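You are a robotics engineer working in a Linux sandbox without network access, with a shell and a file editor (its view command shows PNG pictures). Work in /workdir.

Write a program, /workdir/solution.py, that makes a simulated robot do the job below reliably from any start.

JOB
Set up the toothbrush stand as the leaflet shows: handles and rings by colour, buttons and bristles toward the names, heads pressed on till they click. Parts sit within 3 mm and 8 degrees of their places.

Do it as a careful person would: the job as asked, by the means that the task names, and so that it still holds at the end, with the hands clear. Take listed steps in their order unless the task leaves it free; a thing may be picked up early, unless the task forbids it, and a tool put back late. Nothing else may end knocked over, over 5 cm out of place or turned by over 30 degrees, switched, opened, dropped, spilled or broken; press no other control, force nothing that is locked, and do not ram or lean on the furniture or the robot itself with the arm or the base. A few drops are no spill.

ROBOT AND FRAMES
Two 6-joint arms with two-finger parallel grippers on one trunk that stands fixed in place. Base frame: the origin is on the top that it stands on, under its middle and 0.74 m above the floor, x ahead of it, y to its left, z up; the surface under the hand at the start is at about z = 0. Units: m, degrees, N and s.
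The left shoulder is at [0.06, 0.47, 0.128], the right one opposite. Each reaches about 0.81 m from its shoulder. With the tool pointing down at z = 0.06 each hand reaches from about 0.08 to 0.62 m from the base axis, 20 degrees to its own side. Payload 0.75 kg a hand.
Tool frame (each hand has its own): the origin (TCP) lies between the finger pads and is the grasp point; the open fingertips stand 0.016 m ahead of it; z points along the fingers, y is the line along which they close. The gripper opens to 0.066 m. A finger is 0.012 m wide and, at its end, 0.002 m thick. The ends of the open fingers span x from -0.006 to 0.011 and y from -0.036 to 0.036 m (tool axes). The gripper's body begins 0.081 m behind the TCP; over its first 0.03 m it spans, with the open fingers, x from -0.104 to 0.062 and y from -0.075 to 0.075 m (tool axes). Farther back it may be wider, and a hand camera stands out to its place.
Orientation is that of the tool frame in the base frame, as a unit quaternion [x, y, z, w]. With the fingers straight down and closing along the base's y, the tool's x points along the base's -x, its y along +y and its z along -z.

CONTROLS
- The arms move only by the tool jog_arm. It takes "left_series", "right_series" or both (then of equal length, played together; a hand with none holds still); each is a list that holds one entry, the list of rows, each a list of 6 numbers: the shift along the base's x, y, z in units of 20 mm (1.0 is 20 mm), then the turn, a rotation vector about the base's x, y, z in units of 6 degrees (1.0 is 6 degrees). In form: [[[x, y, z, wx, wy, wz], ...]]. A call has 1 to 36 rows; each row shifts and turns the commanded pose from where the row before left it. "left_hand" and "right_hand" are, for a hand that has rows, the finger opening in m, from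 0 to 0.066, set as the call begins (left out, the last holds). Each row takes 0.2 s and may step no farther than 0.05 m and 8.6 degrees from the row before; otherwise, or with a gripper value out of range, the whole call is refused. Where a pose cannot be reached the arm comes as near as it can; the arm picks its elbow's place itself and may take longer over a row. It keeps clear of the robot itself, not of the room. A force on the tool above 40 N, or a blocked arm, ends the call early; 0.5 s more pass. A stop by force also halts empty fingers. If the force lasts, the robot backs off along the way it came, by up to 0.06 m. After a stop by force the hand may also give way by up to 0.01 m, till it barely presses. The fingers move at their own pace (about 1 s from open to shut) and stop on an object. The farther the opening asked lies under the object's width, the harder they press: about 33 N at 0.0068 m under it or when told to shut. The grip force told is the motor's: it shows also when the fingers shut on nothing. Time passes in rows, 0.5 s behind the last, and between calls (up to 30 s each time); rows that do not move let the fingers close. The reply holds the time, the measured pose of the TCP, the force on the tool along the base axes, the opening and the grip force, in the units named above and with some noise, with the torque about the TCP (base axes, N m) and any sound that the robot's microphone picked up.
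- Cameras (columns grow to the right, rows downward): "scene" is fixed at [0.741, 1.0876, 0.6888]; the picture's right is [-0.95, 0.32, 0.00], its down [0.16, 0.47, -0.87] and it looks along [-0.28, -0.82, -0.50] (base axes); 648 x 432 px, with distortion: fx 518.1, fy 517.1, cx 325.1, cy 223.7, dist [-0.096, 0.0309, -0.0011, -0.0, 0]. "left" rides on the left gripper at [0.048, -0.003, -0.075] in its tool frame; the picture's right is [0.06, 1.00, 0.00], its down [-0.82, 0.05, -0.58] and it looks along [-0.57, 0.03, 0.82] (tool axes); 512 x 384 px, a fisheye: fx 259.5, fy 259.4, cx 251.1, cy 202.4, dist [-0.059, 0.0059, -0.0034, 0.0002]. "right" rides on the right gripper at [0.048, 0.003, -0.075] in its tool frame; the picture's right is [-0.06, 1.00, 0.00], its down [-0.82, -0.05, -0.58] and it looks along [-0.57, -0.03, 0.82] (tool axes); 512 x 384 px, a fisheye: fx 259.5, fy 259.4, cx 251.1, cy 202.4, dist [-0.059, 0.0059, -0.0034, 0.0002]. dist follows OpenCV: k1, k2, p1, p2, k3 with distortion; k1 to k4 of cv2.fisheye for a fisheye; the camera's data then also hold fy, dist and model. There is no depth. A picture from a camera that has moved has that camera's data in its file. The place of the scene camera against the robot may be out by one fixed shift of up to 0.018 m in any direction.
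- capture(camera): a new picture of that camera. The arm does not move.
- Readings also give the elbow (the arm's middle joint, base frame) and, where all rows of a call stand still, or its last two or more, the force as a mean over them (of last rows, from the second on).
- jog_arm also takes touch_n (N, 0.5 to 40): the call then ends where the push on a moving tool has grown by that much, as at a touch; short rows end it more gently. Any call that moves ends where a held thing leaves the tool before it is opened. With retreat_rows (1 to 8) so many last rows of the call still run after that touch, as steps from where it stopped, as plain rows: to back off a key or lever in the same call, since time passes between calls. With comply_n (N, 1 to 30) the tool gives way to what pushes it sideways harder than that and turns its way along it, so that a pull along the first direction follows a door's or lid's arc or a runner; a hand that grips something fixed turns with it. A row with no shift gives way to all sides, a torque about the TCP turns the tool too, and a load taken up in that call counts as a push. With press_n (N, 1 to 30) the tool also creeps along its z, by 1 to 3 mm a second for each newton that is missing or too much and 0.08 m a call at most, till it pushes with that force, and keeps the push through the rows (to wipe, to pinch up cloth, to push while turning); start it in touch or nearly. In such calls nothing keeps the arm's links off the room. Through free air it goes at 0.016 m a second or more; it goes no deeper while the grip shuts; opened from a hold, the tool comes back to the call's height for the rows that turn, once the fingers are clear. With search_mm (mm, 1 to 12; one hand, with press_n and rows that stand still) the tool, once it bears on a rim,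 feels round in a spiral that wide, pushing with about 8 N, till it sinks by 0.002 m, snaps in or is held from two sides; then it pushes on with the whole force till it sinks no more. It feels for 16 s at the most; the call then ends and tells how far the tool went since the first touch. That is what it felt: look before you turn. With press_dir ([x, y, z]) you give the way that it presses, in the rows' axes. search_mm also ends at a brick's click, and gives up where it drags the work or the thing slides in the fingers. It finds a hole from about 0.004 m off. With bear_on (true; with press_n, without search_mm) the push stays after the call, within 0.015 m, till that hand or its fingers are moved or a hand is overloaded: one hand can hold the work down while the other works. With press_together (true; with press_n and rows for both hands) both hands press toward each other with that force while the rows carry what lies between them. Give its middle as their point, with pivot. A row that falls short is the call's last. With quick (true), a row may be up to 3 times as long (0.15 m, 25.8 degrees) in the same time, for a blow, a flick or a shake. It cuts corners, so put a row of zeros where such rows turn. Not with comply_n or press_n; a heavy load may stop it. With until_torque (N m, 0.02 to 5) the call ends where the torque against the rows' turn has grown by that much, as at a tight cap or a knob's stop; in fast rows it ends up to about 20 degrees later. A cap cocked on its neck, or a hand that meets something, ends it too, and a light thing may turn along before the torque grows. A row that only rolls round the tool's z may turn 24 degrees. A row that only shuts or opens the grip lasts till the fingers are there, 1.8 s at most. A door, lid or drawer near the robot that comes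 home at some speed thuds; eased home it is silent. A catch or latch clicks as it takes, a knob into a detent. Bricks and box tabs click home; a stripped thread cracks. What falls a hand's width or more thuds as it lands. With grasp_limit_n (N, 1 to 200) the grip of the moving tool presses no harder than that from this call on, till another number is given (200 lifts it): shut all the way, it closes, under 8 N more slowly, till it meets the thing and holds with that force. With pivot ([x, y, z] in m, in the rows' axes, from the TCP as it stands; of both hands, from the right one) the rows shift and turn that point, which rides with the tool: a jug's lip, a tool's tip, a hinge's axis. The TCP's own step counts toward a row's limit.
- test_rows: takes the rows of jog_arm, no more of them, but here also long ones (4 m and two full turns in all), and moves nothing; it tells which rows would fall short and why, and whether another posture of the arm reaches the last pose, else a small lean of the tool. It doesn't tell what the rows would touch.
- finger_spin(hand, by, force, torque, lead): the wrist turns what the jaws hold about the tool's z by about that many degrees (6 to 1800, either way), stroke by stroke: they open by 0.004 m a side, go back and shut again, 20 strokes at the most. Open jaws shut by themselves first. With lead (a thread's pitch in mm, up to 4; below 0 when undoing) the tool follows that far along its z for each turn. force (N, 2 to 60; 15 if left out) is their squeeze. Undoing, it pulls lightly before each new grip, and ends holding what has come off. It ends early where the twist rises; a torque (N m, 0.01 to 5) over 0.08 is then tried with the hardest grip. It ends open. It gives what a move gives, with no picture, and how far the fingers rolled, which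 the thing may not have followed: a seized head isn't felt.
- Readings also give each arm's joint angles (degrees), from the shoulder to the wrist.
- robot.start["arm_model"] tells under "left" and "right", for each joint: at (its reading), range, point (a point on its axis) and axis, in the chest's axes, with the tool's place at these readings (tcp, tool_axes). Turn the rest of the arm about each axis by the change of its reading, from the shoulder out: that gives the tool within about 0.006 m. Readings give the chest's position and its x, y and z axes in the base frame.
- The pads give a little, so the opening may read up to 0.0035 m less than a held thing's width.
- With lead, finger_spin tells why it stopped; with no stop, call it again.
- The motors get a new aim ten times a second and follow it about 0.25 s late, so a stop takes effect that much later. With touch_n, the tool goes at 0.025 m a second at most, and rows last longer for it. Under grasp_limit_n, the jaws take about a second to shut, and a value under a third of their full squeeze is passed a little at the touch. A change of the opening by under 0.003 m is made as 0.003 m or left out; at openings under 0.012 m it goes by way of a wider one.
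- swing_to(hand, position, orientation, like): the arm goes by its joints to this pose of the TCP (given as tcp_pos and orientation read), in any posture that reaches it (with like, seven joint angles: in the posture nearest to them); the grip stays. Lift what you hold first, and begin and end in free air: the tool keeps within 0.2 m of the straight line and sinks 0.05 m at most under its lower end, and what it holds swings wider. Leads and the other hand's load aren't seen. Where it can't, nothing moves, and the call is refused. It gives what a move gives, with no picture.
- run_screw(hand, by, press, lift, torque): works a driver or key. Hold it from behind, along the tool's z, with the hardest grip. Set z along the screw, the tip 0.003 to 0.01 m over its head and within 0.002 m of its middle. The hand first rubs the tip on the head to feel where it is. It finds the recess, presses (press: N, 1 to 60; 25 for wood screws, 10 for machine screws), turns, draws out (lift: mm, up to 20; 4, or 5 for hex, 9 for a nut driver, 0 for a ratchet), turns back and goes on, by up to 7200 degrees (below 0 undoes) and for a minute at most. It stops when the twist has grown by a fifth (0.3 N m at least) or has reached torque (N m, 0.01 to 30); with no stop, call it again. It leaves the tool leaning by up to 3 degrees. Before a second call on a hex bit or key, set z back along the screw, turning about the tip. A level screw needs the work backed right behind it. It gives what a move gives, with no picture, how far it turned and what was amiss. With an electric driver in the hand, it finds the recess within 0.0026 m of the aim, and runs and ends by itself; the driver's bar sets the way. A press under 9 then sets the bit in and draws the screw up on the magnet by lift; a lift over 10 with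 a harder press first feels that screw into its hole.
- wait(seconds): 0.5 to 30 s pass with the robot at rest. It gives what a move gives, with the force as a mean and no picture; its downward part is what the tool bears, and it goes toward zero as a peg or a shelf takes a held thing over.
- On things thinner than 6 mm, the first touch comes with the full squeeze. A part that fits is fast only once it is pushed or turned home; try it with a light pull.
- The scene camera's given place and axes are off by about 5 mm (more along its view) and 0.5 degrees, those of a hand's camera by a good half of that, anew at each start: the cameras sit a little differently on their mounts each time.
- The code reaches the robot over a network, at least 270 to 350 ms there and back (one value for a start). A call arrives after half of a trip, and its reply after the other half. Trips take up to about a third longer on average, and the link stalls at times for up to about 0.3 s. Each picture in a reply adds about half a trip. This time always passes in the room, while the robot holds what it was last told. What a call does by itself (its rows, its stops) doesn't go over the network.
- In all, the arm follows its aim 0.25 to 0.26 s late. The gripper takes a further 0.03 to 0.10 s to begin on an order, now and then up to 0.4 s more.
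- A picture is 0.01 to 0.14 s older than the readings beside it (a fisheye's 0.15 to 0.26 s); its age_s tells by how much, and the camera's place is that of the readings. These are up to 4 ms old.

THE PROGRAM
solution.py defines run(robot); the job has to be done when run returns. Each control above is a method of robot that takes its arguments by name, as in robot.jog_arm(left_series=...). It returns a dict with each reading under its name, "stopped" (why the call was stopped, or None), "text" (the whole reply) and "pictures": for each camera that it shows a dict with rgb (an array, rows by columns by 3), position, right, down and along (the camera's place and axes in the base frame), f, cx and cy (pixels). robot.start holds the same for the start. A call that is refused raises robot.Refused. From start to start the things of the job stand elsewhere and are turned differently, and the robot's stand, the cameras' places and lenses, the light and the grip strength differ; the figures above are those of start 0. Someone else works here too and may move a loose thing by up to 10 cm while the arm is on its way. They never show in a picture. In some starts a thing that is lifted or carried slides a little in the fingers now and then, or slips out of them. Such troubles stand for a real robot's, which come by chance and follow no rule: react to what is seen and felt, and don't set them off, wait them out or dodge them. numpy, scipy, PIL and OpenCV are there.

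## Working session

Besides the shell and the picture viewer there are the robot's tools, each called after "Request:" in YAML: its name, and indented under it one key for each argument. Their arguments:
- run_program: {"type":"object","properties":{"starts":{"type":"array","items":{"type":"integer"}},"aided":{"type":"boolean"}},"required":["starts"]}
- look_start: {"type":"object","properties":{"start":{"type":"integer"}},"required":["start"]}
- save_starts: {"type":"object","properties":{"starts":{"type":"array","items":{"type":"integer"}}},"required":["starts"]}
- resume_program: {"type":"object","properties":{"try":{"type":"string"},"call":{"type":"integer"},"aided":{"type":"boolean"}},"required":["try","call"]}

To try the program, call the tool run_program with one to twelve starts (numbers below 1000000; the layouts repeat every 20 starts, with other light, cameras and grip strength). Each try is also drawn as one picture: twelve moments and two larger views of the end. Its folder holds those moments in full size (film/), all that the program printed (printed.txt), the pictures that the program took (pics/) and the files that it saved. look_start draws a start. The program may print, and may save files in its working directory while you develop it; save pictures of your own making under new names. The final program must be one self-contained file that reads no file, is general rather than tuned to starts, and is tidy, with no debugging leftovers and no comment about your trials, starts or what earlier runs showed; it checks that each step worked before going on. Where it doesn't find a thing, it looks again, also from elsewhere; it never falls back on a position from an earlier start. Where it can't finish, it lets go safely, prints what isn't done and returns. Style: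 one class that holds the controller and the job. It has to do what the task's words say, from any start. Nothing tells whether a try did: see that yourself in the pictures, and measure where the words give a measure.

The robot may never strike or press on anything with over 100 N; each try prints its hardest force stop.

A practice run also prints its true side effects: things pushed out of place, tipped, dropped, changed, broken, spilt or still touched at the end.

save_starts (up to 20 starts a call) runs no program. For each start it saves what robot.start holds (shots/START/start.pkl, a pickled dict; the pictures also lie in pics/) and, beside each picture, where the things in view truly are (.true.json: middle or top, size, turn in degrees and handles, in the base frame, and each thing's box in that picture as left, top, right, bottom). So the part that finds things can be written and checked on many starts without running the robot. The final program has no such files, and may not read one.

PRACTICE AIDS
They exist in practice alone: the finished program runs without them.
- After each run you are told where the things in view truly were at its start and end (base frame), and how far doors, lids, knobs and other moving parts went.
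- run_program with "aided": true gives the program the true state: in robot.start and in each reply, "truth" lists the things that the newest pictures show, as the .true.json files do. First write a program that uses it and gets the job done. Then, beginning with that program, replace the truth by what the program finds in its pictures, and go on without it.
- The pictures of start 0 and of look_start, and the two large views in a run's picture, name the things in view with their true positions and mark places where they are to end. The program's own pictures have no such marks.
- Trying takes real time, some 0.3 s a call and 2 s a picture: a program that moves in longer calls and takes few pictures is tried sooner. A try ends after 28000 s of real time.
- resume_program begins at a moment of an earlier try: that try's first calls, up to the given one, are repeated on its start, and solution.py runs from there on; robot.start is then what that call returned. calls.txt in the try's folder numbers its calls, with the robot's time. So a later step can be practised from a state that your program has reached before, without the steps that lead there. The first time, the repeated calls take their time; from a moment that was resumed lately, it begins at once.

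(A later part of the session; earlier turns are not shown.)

```bash
cd /workdir && cat src/30_filter.py
```

```text
# ---------------------------------------------------------------- the controller and the job

FITTED, THERE, HIDDEN, GONE = 'fitted', 'there', 'hidden', 'gone'
OFFSETS, FLEX, MOUNT, WANDER = slice(0, 6), slice(6, 9), slice(9, 15), slice(15, 21)
FLEXING = [1, 2, 4]
WANDER_SPREAD = np.array([0.0004] * 3 + [0.15 * DEG] * 3)
ARM_SPREAD = np.r_[np.array([1.5, 0.8, 0.8, 3, 2.5, 1.5]) * DEG, np.array([0.05, 0.2, 0.4]) * DEG,
                   [0.004] * 3, [0.35 * DEG] * 3, WANDER_SPREAD]
SAG = np.array([0, 0.13, 0.16, 0.6, 0.5, 0]) * DEG
FRICTION = np.array([0.29, 0.1, 0.45, 0.08, 0.1, 0.36]) * DEG
FRICTION_PER_LOAD = np.array([0, 0.075, 0, 0.2, 0, 0]) * DEG
JOINT_SETS = (np.arange(1, 64)[:, None] >> np.arange(6) & 1).astype(bool)
PARKED = np.array([0, -25, 75, 0, 100, 0]) * DEG
BEYOND_TABLE = 0.075
HEIGHTS = {'leaflet': 0.275, 'stand': 0.04, 'block': 0.04, 'board': 0.04, 'cup': 0.08, 'handle': 0.16, 'ring': 0.02, 'head': 0.095}
SLIDE_ON_TABLE = np.array([0.002, 0.002, 0.0001, 0.0005, 0.0005, 1.2 * DEG])
SLIDE_IN_SEAT = np.array([0.0007, 0.0007, 0.0015, DEG, DEG, DEG])
SLIDE_IN_HAND = np.array([0.002, 0.0003, 0.002, DEG, 3 * DEG, 1.5 * DEG])
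BASES = np.array([[0.0, -0.59], [0.15, 0.59]])


class ToothbrushJob:
    """Holds the robot, what is known of the table, and the steps of the job.

    One Kalman filter holds the poses of all things together with what is wrong in the readings of
    the arms and in the places of the cameras. Every picture is fitted with the known outlines and
    fed to it, so the arms grow more exact as the work goes on.
    """

    def __init__(self, robot):
        self.robot = robot
        self.reading = robot.start
        self.covariance = np.zeros((0, 0))
        self.things = []
        self.table = np.array([[-0.35, -0.59], [0.75, 0.59]])
        self.ceiling = HEIGHTS['leaflet']
        self.random = np.random.default_rng(0)
        self.arms = {hand: self.new_arm(hand) for hand in HANDS}
        self.scene = Record(error=np.zeros(6), slot=self.new_slot([0.009] * 3 + [0.6 * DEG] * 3), blue=TABLE_BLUE, light=4.9)
        self.stand, self.leaflet, self.board, self.block, self.cup = map(
            self.new_thing, ('stand', 'leaflet', 'board', 'block', 'cup'))
        self.handles, self.rings = ([self.new_thing(kind, colour) for colour in COLOURS] for kind in ('handle', 'ring'))
        self.heads = [self.new_thing('head') for _ in COLOURS]
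        for part, seat in zip(self.handles + [self.cup], SEATS['stand']):
            part.holder, part.seat = self.stand, seat
        for ring, handle in zip(self.rings, self.handles):
            ring.holder, ring.seat = handle, SHOULDER_Z * UP
        self.views, self.sounds, self.given_up = [], [], []

    # ------------------------------------------------------------ the filter

    def new_slot(self, spread):
        n = len(self.covariance)
        self.covariance = np.pad(self.covariance, (0, len(spread)))
        self.covariance[n:, n:] = np.diag(np.square(spread))
        return slice(n, n + len(spread))

    def new_arm(self, hand):
        read = self.read_pose(hand)
        q = self.read_joints(hand)
        return Record(error=np.zeros(21), slot=self.new_slot(ARM_SPREAD), q=q,
                      mount=inverse(read) @ self.given_pose(self.robot.start['pictures'][hand]),
                      aim=forward(hand, q - SAG * weight_torque(hand, q)), lag=np.tile([0.0, 1.0], (6, 1)),
                      doubt=np.tile(np.diag([DEG ** 2, 0.3 ** 2]), (6, 1, 1)),
                      opening=self.reading[hand + '_gripper_width'], pictured=None, view=None, load=None,
                      blue=TABLE_BLUE, light=4.9)

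    def new_thing(self, kind, colour=None):
        thing = Record(slot=self.new_slot(np.zeros(6)), name=f'{colour} {kind}' if colour else kind, kind=kind,
                       hue=colour or HUE_OF[kind], T=pose(-UP), hand=None, base=None, lost=True, fits=0, facing=0,
                       verdict=HIDDEN, missed=0, rest=None, holder=None, seat=None, clicked=False)
        self.things.append(thing)
        return thing

    def reset(self, thing, T, spread, hand=None, base=None):
        """Gives a thing a new pose: in the tool's frame if a hand holds it, tied to its base if it has one."""
        thing.T, thing.hand, thing.base, thing.lost, thing.missed = T, hand, base, False, 0
        self.covariance[thing.slot, :] = self.covariance[:, thing.slot] = 0
        if base:
            tie = lever(T[:3, 3] - base.T[:3, 3])
            self.covariance[thing.slot, :] = tie @ self.covariance[base.slot, :]
            self.covariance[:, thing.slot] = self.covariance[:, base.slot] @ tie.T
        self.loosen(thing, spread)

    def relocate(self, thing, T, spread, base):
        """Notes that a thing has come to rest at T, and all that sits on it with it."""
        moved = T @ inverse(thing.rest if thing.hand else thing.T)
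        self.reset(thing, T, spread, base=base)
        for rider in self.riders(thing)[1:]:
            self.reset(rider, moved @ rider.T, [0.001] * 3 + [DEG] * 3, base=rider.base)

    def riders(self, thing):
        """A thing and all that sits on it."""
        return [thing] + [rider for other in self.things if other.base is thing for rider in self.riders(other)]

    def loosen(self, thing, spread):
        """Doubts the pose of a thing along with those of its riders; a held thing turns about the pads."""
        ties = np.zeros((len(self.covariance), 6))
        for rider in [thing] if thing.hand else self.riders(thing):
            ties[rider.slot] = lever(rider.T[:3, 3] - (PAD if thing.hand else thing.T[:3, 3])) * spread
        self.covariance += ties @ ties.T

    def correct(self, H, miss):
        """Takes in measurements that are scaled to a spread of one."""
        PH = self.covariance @ H.T
        gain = np.linalg.solve(H @ PH + np.eye(len(miss)), PH.T).T
        step = gain @ miss
        self.covariance = self.covariance - gain @ PH.T
        self.covariance = (self.covariance + self.covariance.T) / 2
        for owner in (*self.arms.values(), self.scene):
            owner.error = owner.error + step[owner.slot]
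        for thing in self.things:
            thing.T = nudged(thing.T, step[thing.slot])

    def joint_error(self, hand, q):
        error = self.arms[hand].error
        total = error[OFFSETS].copy()
        total[FLEXING] += error[FLEX] * self.flex_load(hand, q)
        return total

    @staticmethod
    def flex_load(hand, q):
        return weight_torque(hand, q)[FLEXING] - [8.0, 4.3, 0.0]

    def true_joints(self, hand, q=None):
        q = self.arms[hand].q if q is None else q
        return q + self.joint_error(hand, q)

    def tool(self, hand, q=None):
        """Where the tool truly is, now or at the joint readings q."""
        return nudged(forward(hand, self.true_joints(hand, q)), self.arms[hand].error[WANDER])

    def tool_slope(self, hand, q=None):
        """How the tool's true pose changes with the filter's state."""
        arm = self.arms[hand]
        q = arm.q if q is None else q
        J = jacobian(hand, self.true_joints(hand, q))
        slope = np.zeros((6, len(self.covariance)))
        slope[:, arm.slot] = np.hstack([J, J[:, FLEXING] * self.flex_load(hand, q), np.zeros((6, 6)), np.eye(6)])
        return slope

    def mount(self, hand):
        """The camera's pose in the tool's frame."""
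        return nudged(self.arms[hand].mount, self.arms[hand].error[MOUNT])

    def where(self, thing):
        return self.tool(thing.hand) @ thing.T if thing.hand else thing.T

    def thing_slope(self, thing):
        slope = np.zeros((6, len(self.covariance)))
        if thing.hand:
            tool = self.tool(thing.hand)
            slope = lever(tool[:3, :3] @ thing.T[:3, 3]) @ self.tool_slope(thing.hand)
        if thing.slot:
            slope[:, thing.slot] = np.kron(np.eye(2), tool[:3, :3]) if thing.hand else np.eye(6)
        return slope

    def aim_view(self, view):
        """Sets the view's pose from the filter and returns how it changes with the state."""
        if view.name == 'scene':
            view.T = nudged(view.given, self.scene.error)
            slope = np.zeros((6, len(self.covariance)))
            slope[:, self.scene.slot] = np.eye(6)
            return slope
        arm, q = self.arms[view.name], view.stances[view.name][0]
        tool = self.tool(view.name, q)
        view.T = tool @ self.mount(view.name)
        slope = lever(view.T[:3, 3] - tool[:3, 3]) @ self.tool_slope(view.name, q)
        slope[:, arm.slot][:, MOUNT] = np.kron(np.eye(2), tool[:3, :3])
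        return slope

    def seeming_slope(self, view, thing):
        """How the pose in which a view shows a thing changes with the state."""
        camera = self.aim_view(view)
        return self.thing_slope(thing) - lever(self.where(thing)[:3, 3] - view.T[:3, 3]) @ camera

    # ------------------------------------------------------------ readings and pictures

    def read_pose(self, hand):
        return pose(self.reading[hand + '_tcp_pos'], Rotation.from_quat(self.reading[hand + '_orientation']).as_matrix())

    def read_joints(self, hand):
        q = np.array(self.reading[hand + '_joint angles'])[[0, 1, 3, 4, 5, 6]] * JOINT_SIGNS[hand] * DEG
        weight = np.array([1e4] * 3 + [1e3] * 3)
        A = np.vstack([jacobian(hand, q) * weight[:, None], 2e3 * np.eye(6)])
        miss = np.r_[gap(forward(hand, q), self.read_pose(hand)) * weight, np.zeros(6)]
        return q + np.linalg.lstsq(A, miss, rcond=None)[0]

    def take_reading(self, reply):
        self.reading = reply
        self.sounds.append(str(reply.get('heard') or ''))
        for hand, arm in self.arms.items():
            arm.q, arm.opening = self.read_joints(hand), reply[hand + '_gripper_width']

    @staticmethod
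    def given_pose(picture):
        axes = np.array([picture['right'], picture['down'], picture['along']], float).T
        return pose(picture['position'], Rotation.from_matrix(axes).as_matrix())

    def capture(self, camera):
        view = self.new_view(camera, self.robot.capture(camera=camera)['pictures'][camera])
        self.views = self.views[-13:] + [view]
        return view

    def new_view(self, camera, picture):
        view = Record(name=camera, image=np.asarray(picture['rgb'], np.float32), given=self.given_pose(picture),
                      focal=np.array([picture['f'], picture.get('fy', picture['f'])]),
                      centre=np.array([picture['cx'], picture['cy']]), fisheye=picture.get('model') == 'fisheye',
                      dist=np.array(picture.get('dist', np.zeros(5)), float), veto=False)
        if camera in self.arms:
            arm = self.arms[camera]
            arm.q = joints_near(camera, view.given @ inverse(arm.mount), arm.q, 0.01)
            kept = 0 if arm.pictured is None else np.exp(-np.linalg.norm(arm.q - arm.pictured) / 0.4 - 0.02)
            wander = np.arange(len(self.covariance))[arm.slot][WANDER]
            arm.error[WANDER] *= kept
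            self.covariance[wander, :] *= kept
            self.covariance[:, wander] *= kept
            self.covariance[wander, wander] += (1 - kept ** 2) * WANDER_SPREAD ** 2
            arm.pictured = arm.q
            arm.view = view
        view.stances = {hand: (arm.q, arm.opening) for hand, arm in self.arms.items()}
        self.aim_view(view)
        height, width = view.image.shape[:2]
        view.grid = rays(view, np.stack(np.meshgrid(np.arange(1.5, width, 4), np.arange(1.5, height, 4)), -1)) @ view.T[:3, :3]
        view.blocked = self.robot_mask(view)
        self.sort_colours(view)
        return view

    def hand_mask(self, view, opening):
        """Pixels of a hand's camera that show its fingers or nothing."""
        rim = (cv2.blur(view.image.max(2), (5, 5)) < 12).astype(np.uint8)
        labels = cv2.connectedComponents(rim)[1]
        mask = rim * np.isin(labels, labels[[0, 0, -1, -1], [0, -1, 0, -1]])
        tool = view.T @ inverse(self.mount(view.name))
        for hull in FINGER_HULLS:
            for side in (-1, 1):
                self.draw_hull(mask, view, carry(tool, (hull + [0, opening / 2, 0]) * [1, side, 1]))
        return mask

    def robot_mask(self, view):
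        """Pixels that show the robot or nothing."""
        mask = np.zeros(view.image.shape[:2], np.uint8)
        self.draw_balls(mask, view, POST_BALLS)
        for hand, (q, opening) in view.stances.items():
            if hand == view.name:
                mask |= self.hand_mask(view, opening)
            self.draw_balls(mask, view, self.robot_balls(hand, q, opening)[-9 if hand == view.name else 0:])
        mask[:2] = mask[-2:] = mask[:, :2] = mask[:, -2:] = 1
        return cv2.dilate(mask, np.ones((5, 5), np.uint8))

    @staticmethod
    def draw_hull(mask, view, corners):
        t = np.linspace(0, 1, 4)[:, None, None, None]
        uv = project(view, (corners[:, None] * t + corners * (1 - t)).reshape(-1, 3))
        cv2.fillConvexPoly(mask, cv2.convexHull(np.round(uv * 8).astype(np.int32)), 1, shift=3)

    @staticmethod
    def draw_solid(mask, view, corners):
        """Draws a large convex solid, by way of a coarse grid of rays."""
        planes = ConvexHull(carry(inverse(view.T), corners)).equations
        slope = view.grid @ planes[:, :3].T
        meets = -planes[:, 3] / np.where(slope == 0, 1e-9, slope)
        hit = np.where(slope < 0, meets, 0).max(-1).clip(0) < np.where(slope > 0, meets, np.inf).min(-1)
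        mask |= cv2.resize(hit.astype(np.uint8), mask.shape[::-1], interpolation=cv2.INTER_LINEAR)

    @staticmethod
    def draw_balls(mask, view, balls):
        local = carry(inverse(view.T), balls[:, :3])
        distance = np.linalg.norm(local, axis=1)
        ahead = local[:, 2] > (0.15 if view.fisheye else 0.6) * distance
        for uv, radius in zip(pixels(view, local[ahead]), balls[ahead, 3] / distance[ahead] * view.focal[0]):
            cv2.circle(mask, (int(uv[0] * 8), int(uv[1] * 8)), int(min(radius, 400) * 8.6), 1, -1, shift=3)

    def robot_balls(self, hand, q, opening):
        """The gripper, the forearm, the upper arm and the base of an arm, at the joint readings q."""
        balls = tool_balls(opening)
        links = arm_balls(hand, self.true_joints(hand, q))[::-1]
        return np.vstack([np.c_[carry(self.tool(hand, q), balls[:, :3]), balls[:, 3]],
                          np.c_[links, np.full(len(links), 0.035)], BASE_BALLS + np.r_[SHOULDER[hand], 0]])

    def balls_of(self, thing):
        balls = PART_BALLS.get(thing.kind, PEG_BALLS)
        return np.c_[carry(self.where(thing), balls[:, :3]), balls[:, 3]]

    def hidden_mask(self, view, thing):
        """Pixels where something may stand in front of this thing."""
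        mask = view.blocked.copy()
        for other in self.things:
            if other is not thing and not other.lost and (thing.kind in SLABS or self.in_front(view, other, thing)):
                if other.kind in PART_BALLS:
                    self.draw_balls(mask, view, self.balls_of(other))
                elif other.kind == 'leaflet' and self.in_front(view, other, thing):
                    self.draw_solid(mask, view, carry(other.T, LEAFLET_BULK))
        return mask

    # ------------------------------------------------------------ fitting outlines

    def fit(self, view, thing, T, prior, start=None):
        """Fits a thing's outline to the edges in a view, from near pose T whose covariance is prior."""
        blocked = self.hidden_mask(view, thing) if thing.slot else np.zeros_like(view.blocked)
        firm = np.zeros((7, 7))
        firm[:6, :6], firm[6, 6] = np.linalg.inv(prior + 1e-10 * np.eye(6)), 0.2 ** -2
        x = np.r_[np.zeros(6) if start is None else start, 0]
        for reach in (7, 5, 4, 3, 2, 2):
            now = nudged(T, x[:6])
            eye = carry(inverse(now), view.T[:3, 3])
            if thing.slot:
                step = 2.5 * np.linalg.norm(eye) / view.focal[0]
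                points, along, outward, kinds = outline(thing.kind, eye, step)
            else:
                points, along, outward, kinds = finger_outline(self.arms[thing.hand].opening)
            points, along, outward = carry(now, points), along @ now[:3, :3].T, outward @ now[:3, :3].T
            uv = project(view, points)
            slope = (project(view, points[:, None] + 1e-5 * np.eye(3)) - uv[:, None]) / 1e-5
            normals = unit(np.einsum('ni,nij->nj', along, slope)[:, ::-1] * [1, -1])
            pull = np.einsum('nij,nj->ni', slope, normals)
            sign = np.where((pull * outward).sum(1) < 0, -1, 1)[:, None]
            shown = (sample(1 - blocked.astype(np.float32), uv) > 0.9) & self.exposed(thing, points, view.T[:3, 3])
            if shown.sum() < 12:
                return None
            uv, normals, pull, kinds = uv[shown], (normals * sign)[shown], (pull * sign)[shown], kinds[shown]
            J = np.c_[pull, np.cross(points[shown] - now[:3, 3], pull), kinds > 0]
            miss, strength = find_edges(view.image, uv, normals, reach, (kinds == 3) * 1.0 - (kinds == 2))
            miss = miss - x[6] * J[:, 6]
            trust = np.clip(strength / 8 - 0.25, 0, 1) / 0.4 ** 2
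            step = np.zeros(7)
            for _ in range(4):
                weight = trust / (1 + ((miss - J @ step) / (0.25 * reach)) ** 2) ** 2
                step = np.linalg.solve(J.T @ (J * weight[:, None]) + firm, J.T @ (weight * miss) - firm @ x)
            x = x + step
        miss = miss - J @ step
        info = J.T @ (J * weight[:, None])
        pulled = J.T @ (weight * (miss + J @ x))
        grow = info[:6, 6] / (info[6, 6] + firm[6, 6])
        good = (np.abs(miss) < 0.8) & (strength > 3)
        return Record(nudge=x[:6], info=info[:6, :6] - np.outer(grow, info[6, :6]), pull=pulled[:6] - grow * pulled[6],
                      support=good.mean(), count=good.sum(), uv=uv + normals * miss[:, None], good=good)

    def exposed(self, thing, points, eye):
        """Which of these points of a thing are not sunk in a slab or hidden behind its edge."""
        free = np.ones(len(points), bool)
        for slab in self.things if thing.kind in PROFILES else ():
            if slab.kind in SLABS and not slab.lost:
                top = SLABS[slab.kind][2]
                low = points[:, 2] < top - 0.0015
                through = points + (eye - points) * ((top - points[:, 2]) / np.maximum(eye[2] - points[:, 2], 1e-3))[:, None]
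                for place in (points, through):
                    free &= ~(low & (np.abs(carry(inverse(slab.T), place)[:, :2]) < SLABS[slab.kind][:2] / 2).all(1))
        return free

    def absorb(self, view, thing, fit, limit=None):
        """Feeds a fit to the filter, unless it is more at odds with it than limit."""
        slope = self.seeming_slope(view, thing)
        size = 0.02 * np.linalg.norm(fit.nudge[:3]) + 0.003 * np.linalg.norm(fit.nudge[3:])
        distance = np.linalg.norm(self.where(thing)[:3, 3] - view.T[:3, 3])
        floor = np.square([0.0001 + 0.0004 * distance + size] * 3 + [0.06 * DEG + 5 * size] * 3)
        axis = np.r_[0, 0, 0, self.where(thing)[:3, 2]] * (thing.kind == 'head')
        soften = np.linalg.inv(np.eye(6) + fit.info @ (np.diag(floor) + (15 * DEG) ** 2 * np.outer(axis, axis)))
        scale = np.array([1e-3] * 3 + [1e-2] * 3)
        values, vectors = np.linalg.eigh(soften @ fit.info * np.outer(scale, scale))
        root, vectors = np.sqrt(values[values > 1e-4]), vectors[:, values > 1e-4]
        H, miss = (vectors * root).T / scale @ slope, vectors.T @ (soften @ fit.pull * scale) / root
        fit.odds = miss @ np.linalg.solve(H @ self.covariance @ H.T + np.eye(len(miss)), miss)
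        if limit and fit.odds > limit:
            return False
        self.correct(H, miss)
        self.aim_view(view)
        return True

    def fit_fingers(self, view):
        """Finds how the camera sits on its hand from the edges of the fingers."""
        fingers = Record(kind='fingers', hand=view.name, T=np.eye(4), slot=None)
        slope = self.seeming_slope(view, fingers)
        prior, tool = slope @ self.covariance @ slope.T, self.tool(view.name)
        unsure = np.trace(prior[:3, :3]) > 0.002 ** 2
        starts = [np.r_[tool[:3, :3] @ [x, y, z], 0, 0, 0] for x in (-0.004, 0, 0.004) for y in (-0.004, 0, 0.004)
                  for z in (-0.005, 0, 0.005)] if unsure else [None]
        fits = [fit for fit in (self.fit(view, fingers, tool, prior, start) for start in starts) if fit]
        best = max(fits, key=lambda fit: fit.count, default=None)
        found = bool(best) and best.support > 0.7 and self.absorb(view, fingers, best, 60)
        view.blocked = self.robot_mask(view)
        return found
```

```bash
cd /workdir && cat src/40_finding.py
```

```text
    # ------------------------------------------------------------ finding things by their colour

    def sort_colours(self, view):
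        """Finds how much each pixel looks like each colour, with the table as the standard."""
        camera = self.arms.get(view.name, self.scene)
        log = np.log(view.image + 6)
        hue, view.light = log[..., [0, 2]] - log[..., 1:2], log.mean(2)
        uv = project(view, self.table_points(0.012) * [1, 1, 0])
        uv = uv[sample(1 - view.blocked.astype(np.float32), uv) > 0.9]
        hues, lights = sample(hue, uv), sample(view.light, uv)
        for reach in (0.15, 0.1, 0.07):
            blue = (np.linalg.norm(hues - camera.blue, axis=1) < reach) & (lights > 3.7)
            if blue.sum() > 60:
                camera.blue, camera.light = np.median(hues[blue], 0), np.median(lights[blue])
        view.hue = (hue - camera.blue).astype(np.float32)
        cells = np.clip(view.hue * 100 + 200, 0, 399)
        view.like = {name: cv2.remap(chart, cells, None, cv2.INTER_LINEAR) for name, chart in HUE_CHARTS.items()}
        view.like['white'] *= np.clip((view.light - camera.light + 0.8) / 0.3, 0, 1)

    def open_mask(self, view, thing):
        """One for the pixels that may show this thing, zero for those that something else accounts for."""
        mask = view.blocked.copy()
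        for other in self.things:
            if other is thing or other.lost:
                continue
            if other.kind in PART_BALLS:
                if other.hue == thing.hue or thing.kind not in PART_BALLS or self.in_front(view, other, thing):
                    self.draw_balls(mask, view, self.balls_of(other) + [0, 0, 0, 0.003 * (other.hue == thing.hue)])
            elif other.kind == 'leaflet':
                self.draw_solid(mask, view, carry(other.T, LEAFLET_BULK * [1.04, 1.08, 1.04]))
            elif other.hue == thing.hue:
                self.draw_solid(mask, view, carry(other.T, box_corners(SLABS[other.kind] * [0.5, 0.5, 1] + 0.003)))
            elif other.kind == 'stand' and thing.kind == 'ring' and carry(inverse(other.T), view.T[:3, 3])[1] < -0.04:
                self.draw_solid(mask, view, carry(other.T, box_corners([0.16, 0.003, 0.031]) - [0, 0.04, 0]))
        return 1 - mask.astype(np.float32)

    def in_front(self, view, one, other):
        """Whether one thing may hide some of the other."""
        places = np.array([self.where(thing)[:3, 3] for thing in (one, other)]) - view.T[:3, 3]
        if np.linalg.norm((places[0] - places[1])[:2]) < 0.015:
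            return other.lost or places[0, 2] > places[1, 2]
        return other.lost or np.linalg.norm(places[0, :2]) < np.linalg.norm(places[1, :2]) - 0.015 or bool(one.hand)

    def match(self, view, mask, thing, T, widen=1.0):
        """For poses T: the share of the outline that the view shows, and the share where it looks like the thing."""
        inner, outer = probes(thing.kind, T, view, widen)
        within, without = project(view, inner), project(view, outer)
        shown = sample(mask, within) * self.exposed(thing, inner.reshape(-1, 3), view.T[:3, 3]).reshape(inner.shape[:-1])
        beside = sample(mask, without)
        shown = shown * (0.3 + 0.7 * beside)
        if thing.hue == 'white':
            beside = beside * np.clip(1.3 - np.abs(sample(view.light, within) - sample(view.light, without)) / 0.2, 0, 1)
        alike = sample(view.like[thing.hue], within)
        if thing.kind == 'ring':
            # So small a thing blurs into its ground: its colour need show only in part of it.
            contrast = np.linalg.norm(sample(view.hue, within) - sample(view.hue, without), axis=-1)
            alike = np.maximum(alike, np.minimum(contrast / 0.3, 1) * np.minimum(3 * alike.mean(1, keepdims=True), 1))
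        return shown.mean(1), (shown * alike * (1 - beside * sample(view.like[thing.hue], without))).mean(1)

    def ground(self, points):
        """The height of what lies under these points."""
        height = np.zeros(points.shape[:-1])
        for slab in self.things:
            if slab.kind in SLABS and not slab.lost:
                local, size = carry(inverse(slab.T), points)[..., :2], SLABS[slab.kind]
                height[(np.abs(local) < size[:2] / 2).all(-1)] = size[2]
                for seat in SEATS[slab.kind]:
                    height[np.linalg.norm(local - seat[:2], axis=-1) < 0.008] = seat[2]
        return height

    def resting(self, kind, places):
        """The poses in which a thing rests, for rows of (x and y of its middle, yaw, tilt, roll)."""
        R = about(2, places[:, 2]) @ about(1, places[:, 3])
        T = pose(np.c_[places[:, :2], np.zeros(len(places))] - LENGTH.get(kind, 0) / 2 * R[..., 2], R)
        if kind in PROFILES:
            radius, z = PROFILES[kind][PROFILES[kind][:, 0] > 0.003].T
            centres = carry(T, z[:, None] * UP)
            low = centres + radius[:, None] * R[:, None, :, 0] * (places[:, 3, None, None] > 0)
            T[:, 2, 3] += (self.ground(low) - low[..., 2]).max(1)
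        return T @ upright((0, 0, 0), places[:, 4] * (kind == 'head'))

    def seeds(self, thing, views, masks, n):
        """Places where a thing might be, going by the pixels of its colour."""
        random, kind, T = self.random, thing.kind, thing.T
        tilt = np.round(tilt_of(T) / (np.pi / 2)) % 2 * np.pi / 2
        found = [np.r_[carry(T, LENGTH.get(kind, 0) / 2 * UP)[:2], np.arctan2(T[1, 2], T[0, 2]) if tilt else yaw_of(T), tilt, 0]]
        for view, mask in zip(views, masks):
            v, u = np.nonzero(view.like[thing.hue] * mask > 0.5)
            if not len(u):
                continue
            chosen = random.integers(len(u), size=4 * n)
            tilt = random.choice([0, 90 * DEG, 50 * DEG], 4 * n, p=[0.5, 0.4, 0.1]) * (kind in PROFILES)
            places = np.c_[np.zeros((4 * n, 2)), random.uniform(-np.pi, np.pi, 4 * n), tilt, np.zeros(4 * n)]
            if kind in SLABS:
                spots = random.uniform([-0.5, -0.5, 1], [0.5, 0.5, 1], (4 * n, 3)) * SLABS[kind]
            elif kind == 'leaflet':
                spots = LEAFLET[0] + random.uniform(0, 1, (4 * n, 2)) @ (LEAFLET[[1, 3]] - LEAFLET[0])
            else:
                spots = random.uniform(0.1, 0.8, (4 * n, 1)) * LENGTH[kind] * UP
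            spots = carry(self.resting(kind, places), spots[:, None])[:, 0]
            level = spots[:, 2] + (kind in PROFILES) * random.uniform(0, 0.012, 4 * n)
            places[:, :2] = (on_level(view, np.c_[u[chosen], v[chosen]], level) - spots)[:, :2]
            found.append(places[self.on_table(places)][:n])
        for slab in self.things if kind in PROFILES else ():
            if slab.kind in SEATS:
                seats = carry(slab.T, np.vstack([SEATS[slab.kind], SEATS[slab.kind] * [-1, 1, 1]]))
                found.append(np.c_[seats[:, :2], np.zeros((len(seats), 3))])
        return np.vstack(found)

    def on_table(self, points, margin=0.0):
        return ((points[..., :2] > self.table[0] + margin) & (points[..., :2] < self.table[1] - margin)).all(-1)

    def search(self, thing, views):
        """The resting pose in which a thing best matches these views, and how well."""
        kind, random = thing.kind, self.random
        masks = [self.open_mask(view, thing) for view in views]
        small = kind in PROFILES
        places = self.seeds(thing, views, masks, (2000 if small else 6000) // len(views))
        step = np.array([0.008, 0.008, 0.4, 0.3] if small else [0.03, 0.03, 0.15, 0])
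        for widen, kept in ((2.5, 80), (2, 60), (2, 40), (1.5, 25), (1, 15), (1, 8), (1, 4), (1, 1)):
            T = self.resting(kind, places)
            shown, alike = 0.3, 0.0
            for view, mask in zip(views, masks):
                weight = np.minimum(view.focal[0] / 500 / np.linalg.norm(T[:, :3, 3] - view.T[:3, 3], axis=1), 2) ** 2
                seen, matched = self.match(view, mask, thing, T, widen)
                shown, alike = shown + weight * seen, alike + weight * matched
            unusual = 0.04 * (places[:, 3] > 0) + 0.04 * ~np.isin(places[:, 3], (0, 90 * DEG))
            score = alike / shown * self.on_table(places) - unusual
            order = np.argsort(-score)[:kept]
            best = T[order[0]], score[order[0]]
            changed = np.repeat(places[order], 500 // kept, 0)
            changed[:, :3] += step[:3] * random.normal(size=(len(changed), 3)) * random.lognormal(-0.5, 1, (len(changed), 1))
            changed[:, 2] += np.pi * (random.random(len(changed)) < 0.15)
            changed[:, 4] += random.choice([0, 0.3, 3], len(changed)) * random.normal(size=len(changed))
            leaning = (changed[:, 3] > 0) & (random.random(len(changed)) < 0.4)
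            changed[leaning, 3] = np.clip(changed[leaning, 3] + step[3] * random.normal(size=leaning.sum()), 0, 90 * DEG)
            places, step = np.vstack([places[order], changed]), step * 0.72
        return best

    def find_table(self, views):
        """Sets the bounds of the table to the rectangle in which the views show its blue."""
        grid = np.stack(np.meshgrid(np.arange(-0.6, 1.0, 0.01), np.arange(-1, 1, 0.01), [0], indexing='ij'), -1)[:, :, 0]
        blue = np.zeros(grid.shape[:2])
        for view in views:
            blue += sample((view.like['table'] - 0.3) * (1 - view.blocked), project(view, grid))
        spans = [slice(None), slice(50, 150)]
        for axis in (0, 1, 0, 1):
            sums = np.r_[0, np.cumsum(blue[:, spans[1]].sum(1) if axis == 0 else blue[spans[0]].sum(0))]
            end = np.argmax(sums - np.minimum.accumulate(sums))
            spans[axis] = slice(end - np.argmin(sums[end::-1]), max(end, 1))
        corners = grid[spans[0], spans[1]][[0, -1], [0, -1], :2]
        self.table = np.array([np.minimum(corners[0], BASES[0]), np.maximum(corners[1], BASES[1])])

    def find(self, thing, views):
        """Searches the views for a thing and notes where it is; False if they do not show it."""
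        thing.lost = True
        T, score = self.search(thing, views)
        if score < FOUND[thing.kind]:
            return False
        tilt = tilt_of(T)
        level = [0.0004, 0.5 * DEG] if tilt < DEG else [0.001, 4 * DEG] if tilt > 89 * DEG else [0.003, 12 * DEG]
        if thing.kind not in PROFILES:
            level = [0.0002, 0.05 * DEG]
        if thing.kind in ('block', 'board') and T[:3, 0] @ thing.T[:3, 0] < 0:
            T = T @ upright((0, 0, 0), np.pi)
        under = [slab for slab in (self.stand, self.board, self.block) if thing.kind in PROFILES and not slab.lost
                 and box_distance(T[:3, 3], slab.T, SLABS[slab.kind] * [0.5, 0.5, 1]) < 0.001]
        self.relocate(thing, T, [0.008, 0.008, level[0], level[1], level[1], 4 * DEG], under[0] if under else None)
        thing.fits = thing.facing = 0
        return True

    def observe(self, view, thing, support=0.6):
        """Measures a thing in a view and tells how that went."""
        slope = self.seeming_slope(view, thing)
        prior, T = slope @ self.covariance @ slope.T, self.where(thing)
        mask = self.open_mask(view, thing)
        root = np.linalg.cholesky(prior + np.diag([0.0005] * 3 + [0.003] * 3) ** 2)
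        x = np.zeros((1, 6))
        for step, n, kept, widen in ((1.3, 300, 15, 2), (0.5, 150, 8, 1.5), (0.25, 100, 4, 1), (0.12, 60, 1, 1)):
            x = np.vstack([x, np.repeat(x, n // len(x), 0) + step * self.random.normal(size=(n // len(x) * len(x), 6))])
            shown, alike = self.match(view, mask, thing, nudged_many(T, x @ root.T), widen)
            if kept == 15 and shown.mean() < 0.2:
                x, shown, alike = 0 * x, 0 * shown, 0 * alike
                break
            order = np.argsort(0.004 * np.square(x).sum(1) - alike / (shown + 0.1))[:kept]
            x, shown, alike = x[order], shown[order], alike[order]
        verdict = THERE if alike[0] > 0.3 * shown[0] else GONE if shown[0] > 0.5 else HIDDEN
        thing.report = (shown[0], alike[0] / max(shown[0], .01))
        if thing.kind == 'leaflet' or (verdict != THERE and not thing.hand):
            return verdict
        fit = self.fit(view, thing, T, prior, root @ x[0] * (np.trace(prior[:3, :3]) > 0.0015 ** 2))
        good = fit and fit.support > support + 0.1 * (verdict != THERE) and fit.count > (50 if thing.kind in SLABS else 14)
        good = good and self.absorb(view, thing, fit, 40)
        thing.report += (fit.support, fit.count, getattr(fit, 'odds', -1)) if fit else ()
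        return FITTED if good else verdict

    def find_stand(self, views):
        """Takes the stand from the view that shows it best; the views that agree set their cameras by it."""
        stand = self.stand
        found = sorted((self.search(stand, [view]) + (view,) for view in views), key=lambda one: -one[1])
        if found[0][1] < FOUND['stand']:
            return []
        self.reset(stand, found[0][0], [0.05, 0.05, 0.0002, 0.05 * DEG, 0.05 * DEG, 6 * DEG])
        fit = self.fit(found[0][2], stand, stand.T, np.diag([0.005] * 3 + [2 * DEG] * 3) ** 2)
        if not fit or fit.support < 0.6:
            stand.lost = True
            return []
        self.absorb(found[0][2], stand, fit)
        return [found[0][2]] + [view for _, _, view in found[1:] if self.observe(view, stand) == FITTED]

    def find_all(self, wanted, views):
        """Searches the views for these things; twice over, as each thing found explains some of what they show."""
        for view in views:
            self.aim_view(view)
            view.blocked = self.robot_mask(view)
        for thing in wanted * (len(wanted) > 1):
            self.find(thing, views)
        for thing in wanted:
            if self.find(thing, views):
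                measured = 0
                for view in sorted(views, key=lambda view: np.linalg.norm(view.T[:3, 3] - thing.T[:3, 3]) / view.focal[0]):
                    measured += measured < 3 and self.observe(view, thing) == FITTED

    # ------------------------------------------------------------ which way buttons and bristles face

    def spin(self, thing, angle, spread):
        """Turns what is known of a thing about its own axis, and doubts the result by spread."""
        thing.T = thing.T @ upright((0, 0, 0), angle)
        self.covariance[thing.slot, thing.slot][3:, 3:] += spread ** 2 * np.outer(thing.T[:3, 2], thing.T[:3, 2])

    def see_button(self, view, handle):
        """Looks for the button on the side of a handle that faces the camera."""
        T = self.where(handle)
        eye = carry(inverse(T), view.T[:3, 3]) - BUTTON_Z * UP
        fit = abs(unit(eye)[2]) < 0.88 and self.fit(view, handle, T, np.diag([0.0015] * 3 + [DEG] * 3) ** 2)
        if not fit or fit.support < 0.6:
            return False
        T = nudged(T, fit.nudge)
        aside = np.arange(-76, 77, 2) * DEG
        angles, z = np.arctan2(eye[0], -eye[1]) + aside, np.arange(-0.014, 0.0141, 0.0005)
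        radial = np.c_[np.sin(angles), -np.cos(angles), 0 * angles]
        uv = project(view, carry(T, 0.0149 * radial + (BUTTON_Z + z)[:, None, None] * UP))
        hue, free = sample(view.hue, uv), sample(1 - self.hidden_mask(view, handle).astype(np.float32), uv)
        body = np.median(hue[:, 20:-20].reshape(-1, 2), 0)
        to_white = np.mean(HUES['white'], 0) - body
        if to_white @ to_white < 0.3 ** 2:
            return False
        pale = np.clip((hue - body) @ to_white / (to_white @ to_white), 0, 1)
        best = (0.35, None)
        for middle in aside[np.abs(aside) < 47 * DEG]:
            for height in (-0.002, 0, 0.002):
                away = np.hypot(0.0149 * (aside - middle), z[:, None] - height)
                spot, round_it = away < 0.0045, (away > 0.008) & (away < 0.011) & (np.abs(aside) < 50 * DEG)
                contrast = pale[spot].mean() - 1.5 * pale[round_it].mean()
                if contrast > best[0] and free[away < 0.008].min() > 0.9:
                    best = (contrast, np.maximum(pale - 0.5 * pale[spot].max(), 0) * (away < 0.008))
        if best[1] is None:
            return False
        middle = (best[1] @ aside).sum() / best[1].sum()
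        spread = (0.8 + 2.5 * (middle / (45 * DEG)) ** 2) * DEG + 25 * np.linalg.norm(eye) / view.focal[0]
        return self.take_facing(view, handle, wrap(np.arctan2(eye[0], -eye[1]) + middle), spread)

    def take_facing(self, view, thing, miss, spread):
        """Feeds the filter how far a view shows a thing turned about its axis; views that agree add to its facing."""
        slope = self.where(thing)[:3, 2] @ self.seeming_slope(view, thing)[3:]
        if thing.facing and miss ** 2 < 9 * (slope @ self.covariance @ slope + spread ** 2):
            thing.facing = min(thing.facing + 1, 3)
        elif thing.facing > 1:
            thing.facing -= 1
            return False
        else:
            self.spin(thing, miss, 20 * DEG)
            miss, thing.facing = 0.0, 1
        self.correct(slope[None] / spread, np.array([miss / spread]))
        return True

    def face_head(self, views, head):
        """Finds roughly which way the bristles face, from the head's silhouettes."""
        angles = np.arange(0, 360, 10) * DEG
        T = np.repeat(self.where(head) @ upright((0, 0, 0), angles), 25, 0)
        T = shifted(T, np.tile([[x, y, 0] for x, y in 0.0008 * (np.array(list(np.ndindex(5, 5))) - 2)], (36, 1)))
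        score = np.zeros(36)
        for view in views:
            shown, alike = self.match(view, self.open_mask(view, head), head, T)
            score += (alike / (shown + 0.2)).reshape(36, 25).max(1)
        score = ndimage.uniform_filter1d(score, 3, mode='wrap')
        best = score.argmax()
        margin = score[best] - score[np.abs(wrap(angles - angles[best])) > 45 * DEG].max()
        if margin > 0.04:
            self.spin(head, angles[best], 12 * DEG)
        return margin

    def see_bristles(self, view, head):
        """Measures which way the bristles face, from the stripes that the top tufts make."""
        T, middle = self.where(head), np.array([0, -0.0072, 0.0775])
        eye = carry(inverse(T), view.T[:3, 3]) - middle
        if unit(eye)[2] < 0.65 or np.linalg.norm(eye) > 0.22:
            return False
        angles = np.arange(-30, 31) * DEG
        patch = np.stack(np.meshgrid(np.arange(-0.0055, 0.0056, 0.00025), np.arange(-0.003, 0.0031, 0.0005), 0), -1)
        points = middle + np.einsum('aij,yxj->ayxi', about(2, angles), patch[:, :, 0])
        uv = project(view, carry(T, points))
        free = sample(1 - self.hidden_mask(view, head).astype(np.float32), uv[30]).min(0) > 0.9
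        if free.sum() < 24:
            return False
        slopes = np.diff(sample(view.light, uv), axis=2)[..., free[1:] & free[:-1]]
        stripes = np.square(slopes.mean(1)).sum(1)
        best = stripes.argmax()
        head.report = (stripes[best] / np.square(slopes[best]).mean(0).sum(), np.sqrt(stripes[best]))
        if not 3 < best < len(angles) - 4 or stripes[best] < 0.6 * np.square(slopes[best]).mean(0).sum():
            return False
        weights = np.maximum(stripes - 0.8 * stripes[best], 0)
        return self.take_facing(view, head, weights @ angles / weights.sum(), 2 * DEG)
```

```bash
cd /workdir && cat src/50_motion.py src/55_looking.py
```

```text
    # ------------------------------------------------------------ keeping clear

    def distances(self, hand, points, skip=(), skim=np.inf, beside=PARKED):
        """How far points are from the table, all on it and the other arm in the posture beside.

        A flat top more than skim under a point does not count.
        """
        balls = [POST_BALLS, self.robot_balls(OTHER[hand], beside, OPEN) + [0, 0, 0, 0.01]]
        height = points[..., 2]
        room = np.where(height > skim, 1, height)
        for thing in self.things:
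            if thing in skip or thing.hand == hand:
                continue
            if thing.kind in SLABS:
                size = SLABS[thing.kind]
                room = np.minimum(room, np.where(height - size[2] > skim, 1, box_distance(points, thing.T, size * [0.5, 0.5, 1])))
            elif thing.kind == 'leaflet':
                room = np.minimum(room, solid_distance(points, carry(thing.T, LEAFLET_BULK)) - 0.005)
            if thing.kind in PART_BALLS or thing.kind == 'board':
                balls.append(self.balls_of(thing))
        return np.minimum(room, ball_distance(points, np.vstack(balls)))

    def clearance(self, hand, q, opening, load=None, skip=(), grasping=False, beside=PARKED):
        """The least distance from the arm in postures q to anything else.

        load is (kind, pose in the tool's frame) of what it carries. When grasping, the fingertips
        may skim the table and the slabs.
        """
        q = np.atleast_2d(q)
        balls = tool_balls(opening)
        if load:
            balls = np.vstack([balls, np.c_[carry(load[1], PART_BALLS[load[0]][:, :3]), PART_BALLS[load[0]][:, 3]]])
        tool, links = carry(forward(hand, q), balls[:, :3]), arm_balls(hand, q)
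        points = np.concatenate([tool, links], 1)
        radii = np.r_[balls[:, 3], np.full(links.shape[1], 0.035)]
        skim = np.where(grasping & (radii < 0.007), radii - 0.002, np.inf)
        from_base = np.linalg.norm(points[..., :2] - SHOULDER[hand][:2], axis=-1)
        ends = np.minimum(points[..., 1] - self.table[0, 1], self.table[1, 1] - points[..., 1]) + BEYOND_TABLE
        unseen = np.where((from_base > 0.15) & (self.ceiling > 0), points[..., 2] - self.ceiling, 1)
        room = np.min([self.distances(hand, points, skip, skim, beside), ends, unseen], 0)
        upper_arm = np.linalg.norm(tool[:, :, None] - links[:, None, :5], axis=-1).min(-1) - 0.035
        plate = np.hypot(np.maximum(from_base[:, :len(balls)] - 0.105, 0), np.maximum(tool[..., 2] - 0.012, 0))
        base = ball_distance(tool - SHOULDER[hand], BASE_BALLS)
        room[:, :len(balls)] = np.min([room[:, :len(balls)], upper_arm, plate, base], 0)
        return np.nan_to_num((room - radii).min(1), nan=-1)

    @staticmethod
    def ease(q):
        """How far postures are from the joints' ends, the stretched arm and the straight wrist."""
        low = np.maximum(JOINT_RANGE[0] + 6 * DEG, np.array([-180, -180, 24, -180, 14, -180]) * DEG)
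        high = JOINT_RANGE[1] - np.array([6, 5, 8, 6, 6, 6]) * DEG
        return np.nan_to_num(np.minimum(q - low, high - q).min(-1), nan=-1)

    def load_of(self, hand):
        thing = self.arms[hand].load
        return (thing.kind, thing.T) if thing else None

    def route(self, hand, goal):
        """Postures that lead from here to the posture goal through free air."""
        start, weights = self.true_joints(hand), np.array([0.5, 0.5, 0.35, 0.12, 0.15, 0.06])

        def room(q):
            return self.clearance(hand, q, self.arms[hand].opening, self.load_of(hand), beside=self.arms[OTHER[hand]].q)

        def through(corners):
            legs = [np.linspace(a, b, int(np.linalg.norm((b - a) * weights) / 0.012) + 2)[1:]
                    for a, b in zip([start] + corners, corners + [goal])]
            return np.vstack(legs)

        def shortfall(path):
            gone = np.cumsum(np.linalg.norm(np.diff(np.vstack([start, path]), axis=0) * weights, axis=1))
            wanted = np.minimum(np.minimum(ends[0] - 0.003 + 0.15 * gone, ends[1] - 0.003 + 0.15 * (gone[-1] - gone)), 0.03)
            return (wanted - room(path)).max()

        def raised(q, lift):
            for inward in (0, 0.4, 0.8, 1.2):
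                T = forward(hand, q)
                back = unit((SHOULDER[hand] - T[:3, 3]) * [1, 1, 0])
                above = backward(hand, shifted(T, lift * (UP + inward * back)))
                if self.ease(above) > -4 * DEG:
                    return [above]
            return []

        options = [raised(start, a) * (a > 0) + raised(goal, b) * (b > 0) for a, b in (
            (0, 0), (0.05, 0), (0, 0.05), (0.05, 0.05), (0.12, 0.05), (0.05, 0.12), (0.12, 0.12), (0.2, 0.1),
            (0.1, 0.2), (0.2, 0.2), (0.28, 0.28))]
        random, ends = self.random, room([start, goal])
        for _ in range(150):
            middle = start + (goal - start) * random.uniform(0, 1, 6)
            middle[1:3] = random.uniform([-50, 45], [15, 100]) * DEG
            middle[4] = random.uniform(30, 100) * DEG
            options.append(raised(start, random.uniform(0.02, 0.15)) + [middle] + raised(goal, random.uniform(0.02, 0.15)))
        best = (0.012, None)
        for corners in options:
            path = through(corners)
            lacking = shortfall(path)
            if lacking <= 0:
                return path
            if lacking < best[0] and room(path).min() > min(0.006, ends.min() - 0.003):
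                best = (lacking, path)
        if best[1] is None:
            raise Setback('no free way for the ' + hand + ' arm')
        return best[1]

    # ------------------------------------------------------------ moving

    @staticmethod
    def friction(hand, q):
        """Half the band within which each joint's command may move without moving the joint."""
        return FRICTION + FRICTION_PER_LOAD * np.abs(weight_torque(hand, q))

    def send(self, hand, aims, pace=0.04, rest=2, **options):
        """Plays commanded poses as rows, no row longer than pace."""
        arm, rows = self.arms[hand], []
        for aim in aims:
            d = gap(arm.aim, aim)
            n = int(max(np.linalg.norm(d[:3]) / pace, np.linalg.norm(d[3:]) / (8 * DEG))) + 1
            rows += [(d / n / np.array([0.02] * 3 + [6 * DEG] * 3)).tolist()] * n
            arm.aim = aim
        rows += [[0.0] * 6] * rest
        for i in range(0, len(rows), 36):
            self.take_reading(self.robot.jog_arm(**{hand + '_series': [rows[i:i + 36]]}, **options))
            if self.reading['stopped']:
                arm.aim = self.read_pose(hand)
                arm.doubt[:, 0, 0] += DEG ** 2
                raise Setback(f'the {hand} arm was stopped: {self.reading["stopped"]}')
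            if self.has_dropped(hand):
                raise Setback(f'the {arm.load.name} slipped out')

    def has_dropped(self, hand):
        arm = self.arms[hand]
        return bool(arm.load) and (arm.opening < 0.003 or 'left the tool' in str(self.reading['stopped']))

    def follow(self, hand, path, pace=0.04, touching=False, push=np.zeros(6), **options):
        """Leads the joints along true postures, making up for their sag and their friction.

        push holds further torques for the joints. Unless the tool is touching something, what the
        joints then fall short by is learnt for the next move.
        """
        arm = self.arms[hand]
        before = last = arm.q
        way, aims = np.zeros(6), []
        for true in path:
            q = true - self.joint_error(hand, true)
            moving = np.abs(q - last) > 0.02 * DEG
            way, last = np.where(moving, np.sign(q - last), way), np.where(moving, q, last)
            friction = self.friction(hand, q)
            lead = arm.lag[:, 0] + arm.lag[:, 1] * friction * way + SAG * (push - weight_torque(hand, q))
            aims.append(forward(hand, q + lead))
        self.send(hand, aims, pace, **options)
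        if not touching:
            short, moved = q - arm.q, arm.q - before
            if np.abs(short).max() > 8 * DEG:
                raise Setback(f'the {hand} arm did not arrive')
            slipped = np.sign(moved) * ((way == 0) & (np.abs(moved) > 0.3 * DEG))
            slope = np.c_[np.abs(way + slipped), friction * (way + slipped)]
            arm.doubt += np.diag([0.012 * np.abs(moved).max() + 0.03 * DEG, 0.02]) ** 2
            spread = np.einsum('jab,jb->ja', arm.doubt, slope)
            gain = spread / ((spread * slope).sum(1) + self.scatter(hand, q) ** 2)[:, None]
            arm.lag = arm.lag + gain * (short - arm.lag[:, 1] * friction * slipped)[:, None]
            arm.doubt -= gain[:, :, None] * spread[:, None]

    def scatter(self, hand, q):
        """How far from its aim each joint comes to rest by chance."""
        return 0.08 * DEG + 0.2 * self.friction(hand, q)

    def posture_for(self, hand, T):
        """The true posture near the present one that puts the tool at T."""
        return joints_near(hand, nudged(T, -self.arms[hand].error[WANDER]), self.true_joints(hand))

    def line(self, hand, T, point=PAD, step=0.004, force=0.0, **options):
        """Moves the tool straight to T, there to push down with the given force.

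        Each joint that moves adds scatter, so those that would help less than that in bringing the
        given point of the tool to its place are held still.
        """
        here, start = self.tool(hand), self.true_joints(hand)
        d = gap(here, T)
        n = int(max(np.linalg.norm(d[:3]) / step, np.linalg.norm(d[3:]) / (2 * DEG))) + 1
        parts = np.r_[0.1, np.arange(1, n + 1)] / n if n > 1 else np.ones(1)
        path = np.array([self.posture_for(hand, nudged(here, d * part)) for part in parts])
        J = lever(T[:3, :3] @ point) @ jacobian(hand, path[-1])
        matters = J * np.array([1, 1, 0.3, 0.03, 0.03, 0.02])[:, None]
        noise = np.square(matters * self.scatter(hand, start)).sum(0)
        options_of_joints = []
        for used in JOINT_SETS:
            change = (start - path[-1]) * ~used
            change[used] = np.linalg.lstsq(matters[:, used], -matters @ change, rcond=None)[0]
            options_of_joints.append((np.square(matters @ change).sum() + noise[used].sum(), used, change))
        _, used, change = min(options_of_joints, key=lambda option: option[0])
        path = np.where(used, path + parts[:, None] * change, start)
        self.follow(hand, path, push=-force * J[2], **options)

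    def miss(self, hand, T, point=PAD):
        """How far the given point of the tool is from where it is at pose T."""
        return carry(self.tool(hand), point) - carry(T, point)

    def settle(self, hand, T, point=PAD, tolerance=0.0004, tries=8):
        """Brings the tool to T, till the given point of it is over its place within tolerance."""
        for attempt in range(tries):
            off = np.linalg.norm(self.miss(hand, T, point) * [1, 1, 0.3])
            if off < tolerance * (1 + attempt / tries) and np.linalg.norm(gap(self.tool(hand), T)[3:]) < 1.5 * DEG:
                return True
            self.line(hand, T, point)
        return False

    def travel(self, hand, T):
        goal = backward(hand, T)
        if self.ease(goal) < -5 * DEG:
            raise Setback(f'out of the {hand} arm\'s reach')
        self.go_to_posture(hand, goal)

    def go_to_posture(self, hand, goal):
        path = self.route(hand, goal)
        keep = np.unique(np.r_[np.arange(1, len(path), 2), len(path) - 2, len(path) - 1].clip(0))
        self.follow(hand, path[keep], rest=3)

    def fingers(self, hand, opening, force=200):
        self.send(hand, [], rest=6, grasp_limit_n=force, **{hand + '_hand': float(np.clip(opening, 0, OPEN))})

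    # ------------------------------------------------------------ choosing where to look from

    def sight(self, hand, cameras, points, skip=()):
        """Which of the points the hand's camera would see from each of these poses."""
        view = self.arms[hand].view
        self.aim_view(view)
        mask, load = self.hand_mask(view, self.arms[hand].opening), self.load_of(hand)
        if load:
            balls = PART_BALLS[load[0]]
            self.draw_balls(mask, view, np.c_[carry(view.T @ inverse(self.mount(hand)) @ load[1], balls[:, :3]), balls[:, 3]])
        clear = cv2.erode(1 - mask.astype(np.float32), np.ones((25, 25)), borderValue=0)
        seen = sample(clear, pixels(view, carry(inverse(cameras), points))) > 0.5
        i, j = np.nonzero(seen)
        toward = cameras[i, :3, 3] - points[j]
        far, gone = np.linalg.norm(toward, axis=1), np.full(len(i), 0.004)
        for _ in range(12 if len(i) else 0):
            room = self.distances(hand, points[j] + toward * (gone / far)[:, None], skip)
            seen[i, j] &= room > 0
            gone = np.minimum(gone + np.maximum(room, 0.006), far)
        return seen

    def viewpoint(self, hand, points, span, near=None, views=(), skip=(), normals=None):
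        """A posture from which the camera sees the points well, and otherwise than in views.

        It is close to the posture near, if one is given, and faces the points' normals, if they have any.
        """
        n, random, mount = 4500, self.random, self.mount(hand)
        home = self.true_joints(hand) if near is None else near
        R = hand_axes(random.uniform(-np.pi, np.pi, n), random.uniform(-35, 65, n) * DEG) @ about(0, random.normal(0, 0.2, n))
        R[::4] = Rotation.from_rotvec(random.normal(0, 0.2, (len(R[::4]), 3))).as_matrix() @ forward(hand, home)[:3, :3]
        ray = unit(np.c_[random.uniform(-0.5, 0.5, n), random.uniform(-0.55, -0.15, n), np.ones(n)]) @ mount[:3, :3].T
        reach = np.einsum('nij,nj->ni', R, mount[:3, 3] + ray * random.uniform(*span, (n, 1)))
        aimed = random.integers(len(points), size=n)
        tools = pose(points[aimed] - reach, R)
        cameras, q = tools @ mount, backward(hand, tools)
        toward = cameras[:, None, :3, 3] - points
        worth = np.exp(-(0.3 if near is None else 1) * np.linalg.norm((q - home) * [1, 1, 1, 0.6, 0.6, 0.3], axis=1))
        worth = worth[:, None] / (0.1 + np.linalg.norm(toward, axis=-1))
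        toward = unit(toward)
        if normals is not None:
            worth = worth * np.clip((toward * normals).sum(-1) - 0.6, 0, 0.35)
        for view in views:
            shown = sample(1 - view.blocked.astype(np.float32), project(view, points)) > 0.5
            worth = worth * (1 - 0.8 * shown * np.maximum((toward * unit(view.T[:3, 3] - points)).sum(-1), 0) ** 4)
        order = np.flatnonzero((self.ease(q) > 0) & (worth.sum(1) > 0))
        order = order[np.argsort(-worth[order].sum(1) * random.uniform(0.4, 1, len(order)))][:400]
        if len(order):
            order = order[self.clearance(hand, q[order], self.arms[hand].opening, self.load_of(hand)) > 0.02][:60]
        if not len(order):
            return None
        worth = (worth[order] * self.sight(hand, cameras[order], points, skip)).sum(1)
        return q[order[worth.argmax()]] if worth.max() > 0 else None

    def look(self, hand, points, span, **wishes):
        """Goes to a good viewpoint and takes a picture; None where there is none."""
        q = self.viewpoint(hand, points, span, **wishes)
        if q is None:
            return None
        self.park(OTHER[hand])
        self.go_to_posture(hand, q)
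        return self.capture(hand)

    def park(self, hand):
        if np.abs(self.true_joints(hand) - PARKED).max() > 5 * DEG:
            self.go_to_posture(hand, PARKED)

    def rise(self, hand, height):
        """Lifts the tool straight up to this height, leaning it outward as far as its reach asks."""
        tool = self.tool(hand)
        axis = np.cross(unit((tool[:3, 3] - SHOULDER[hand]) * [1, 1, 0]), UP)
        lifted = [nudged(tool, np.r_[max(height - tool[2, 3], 0) * UP, axis * lean]) for lean in np.arange(0, 50, 5) * DEG]
        ease = self.ease(backward(hand, np.array(lifted)))
        self.line(hand, lifted[np.minimum(ease, 0).argmax()], step=0.02)

    def table_points(self, spacing, margin=0.03):
        x, y = (np.arange(low + margin, high - margin, spacing) for low, high in self.table.T)
        return np.stack(np.meshgrid(x, y, [0.015]), -1).reshape(-1, 3)
```

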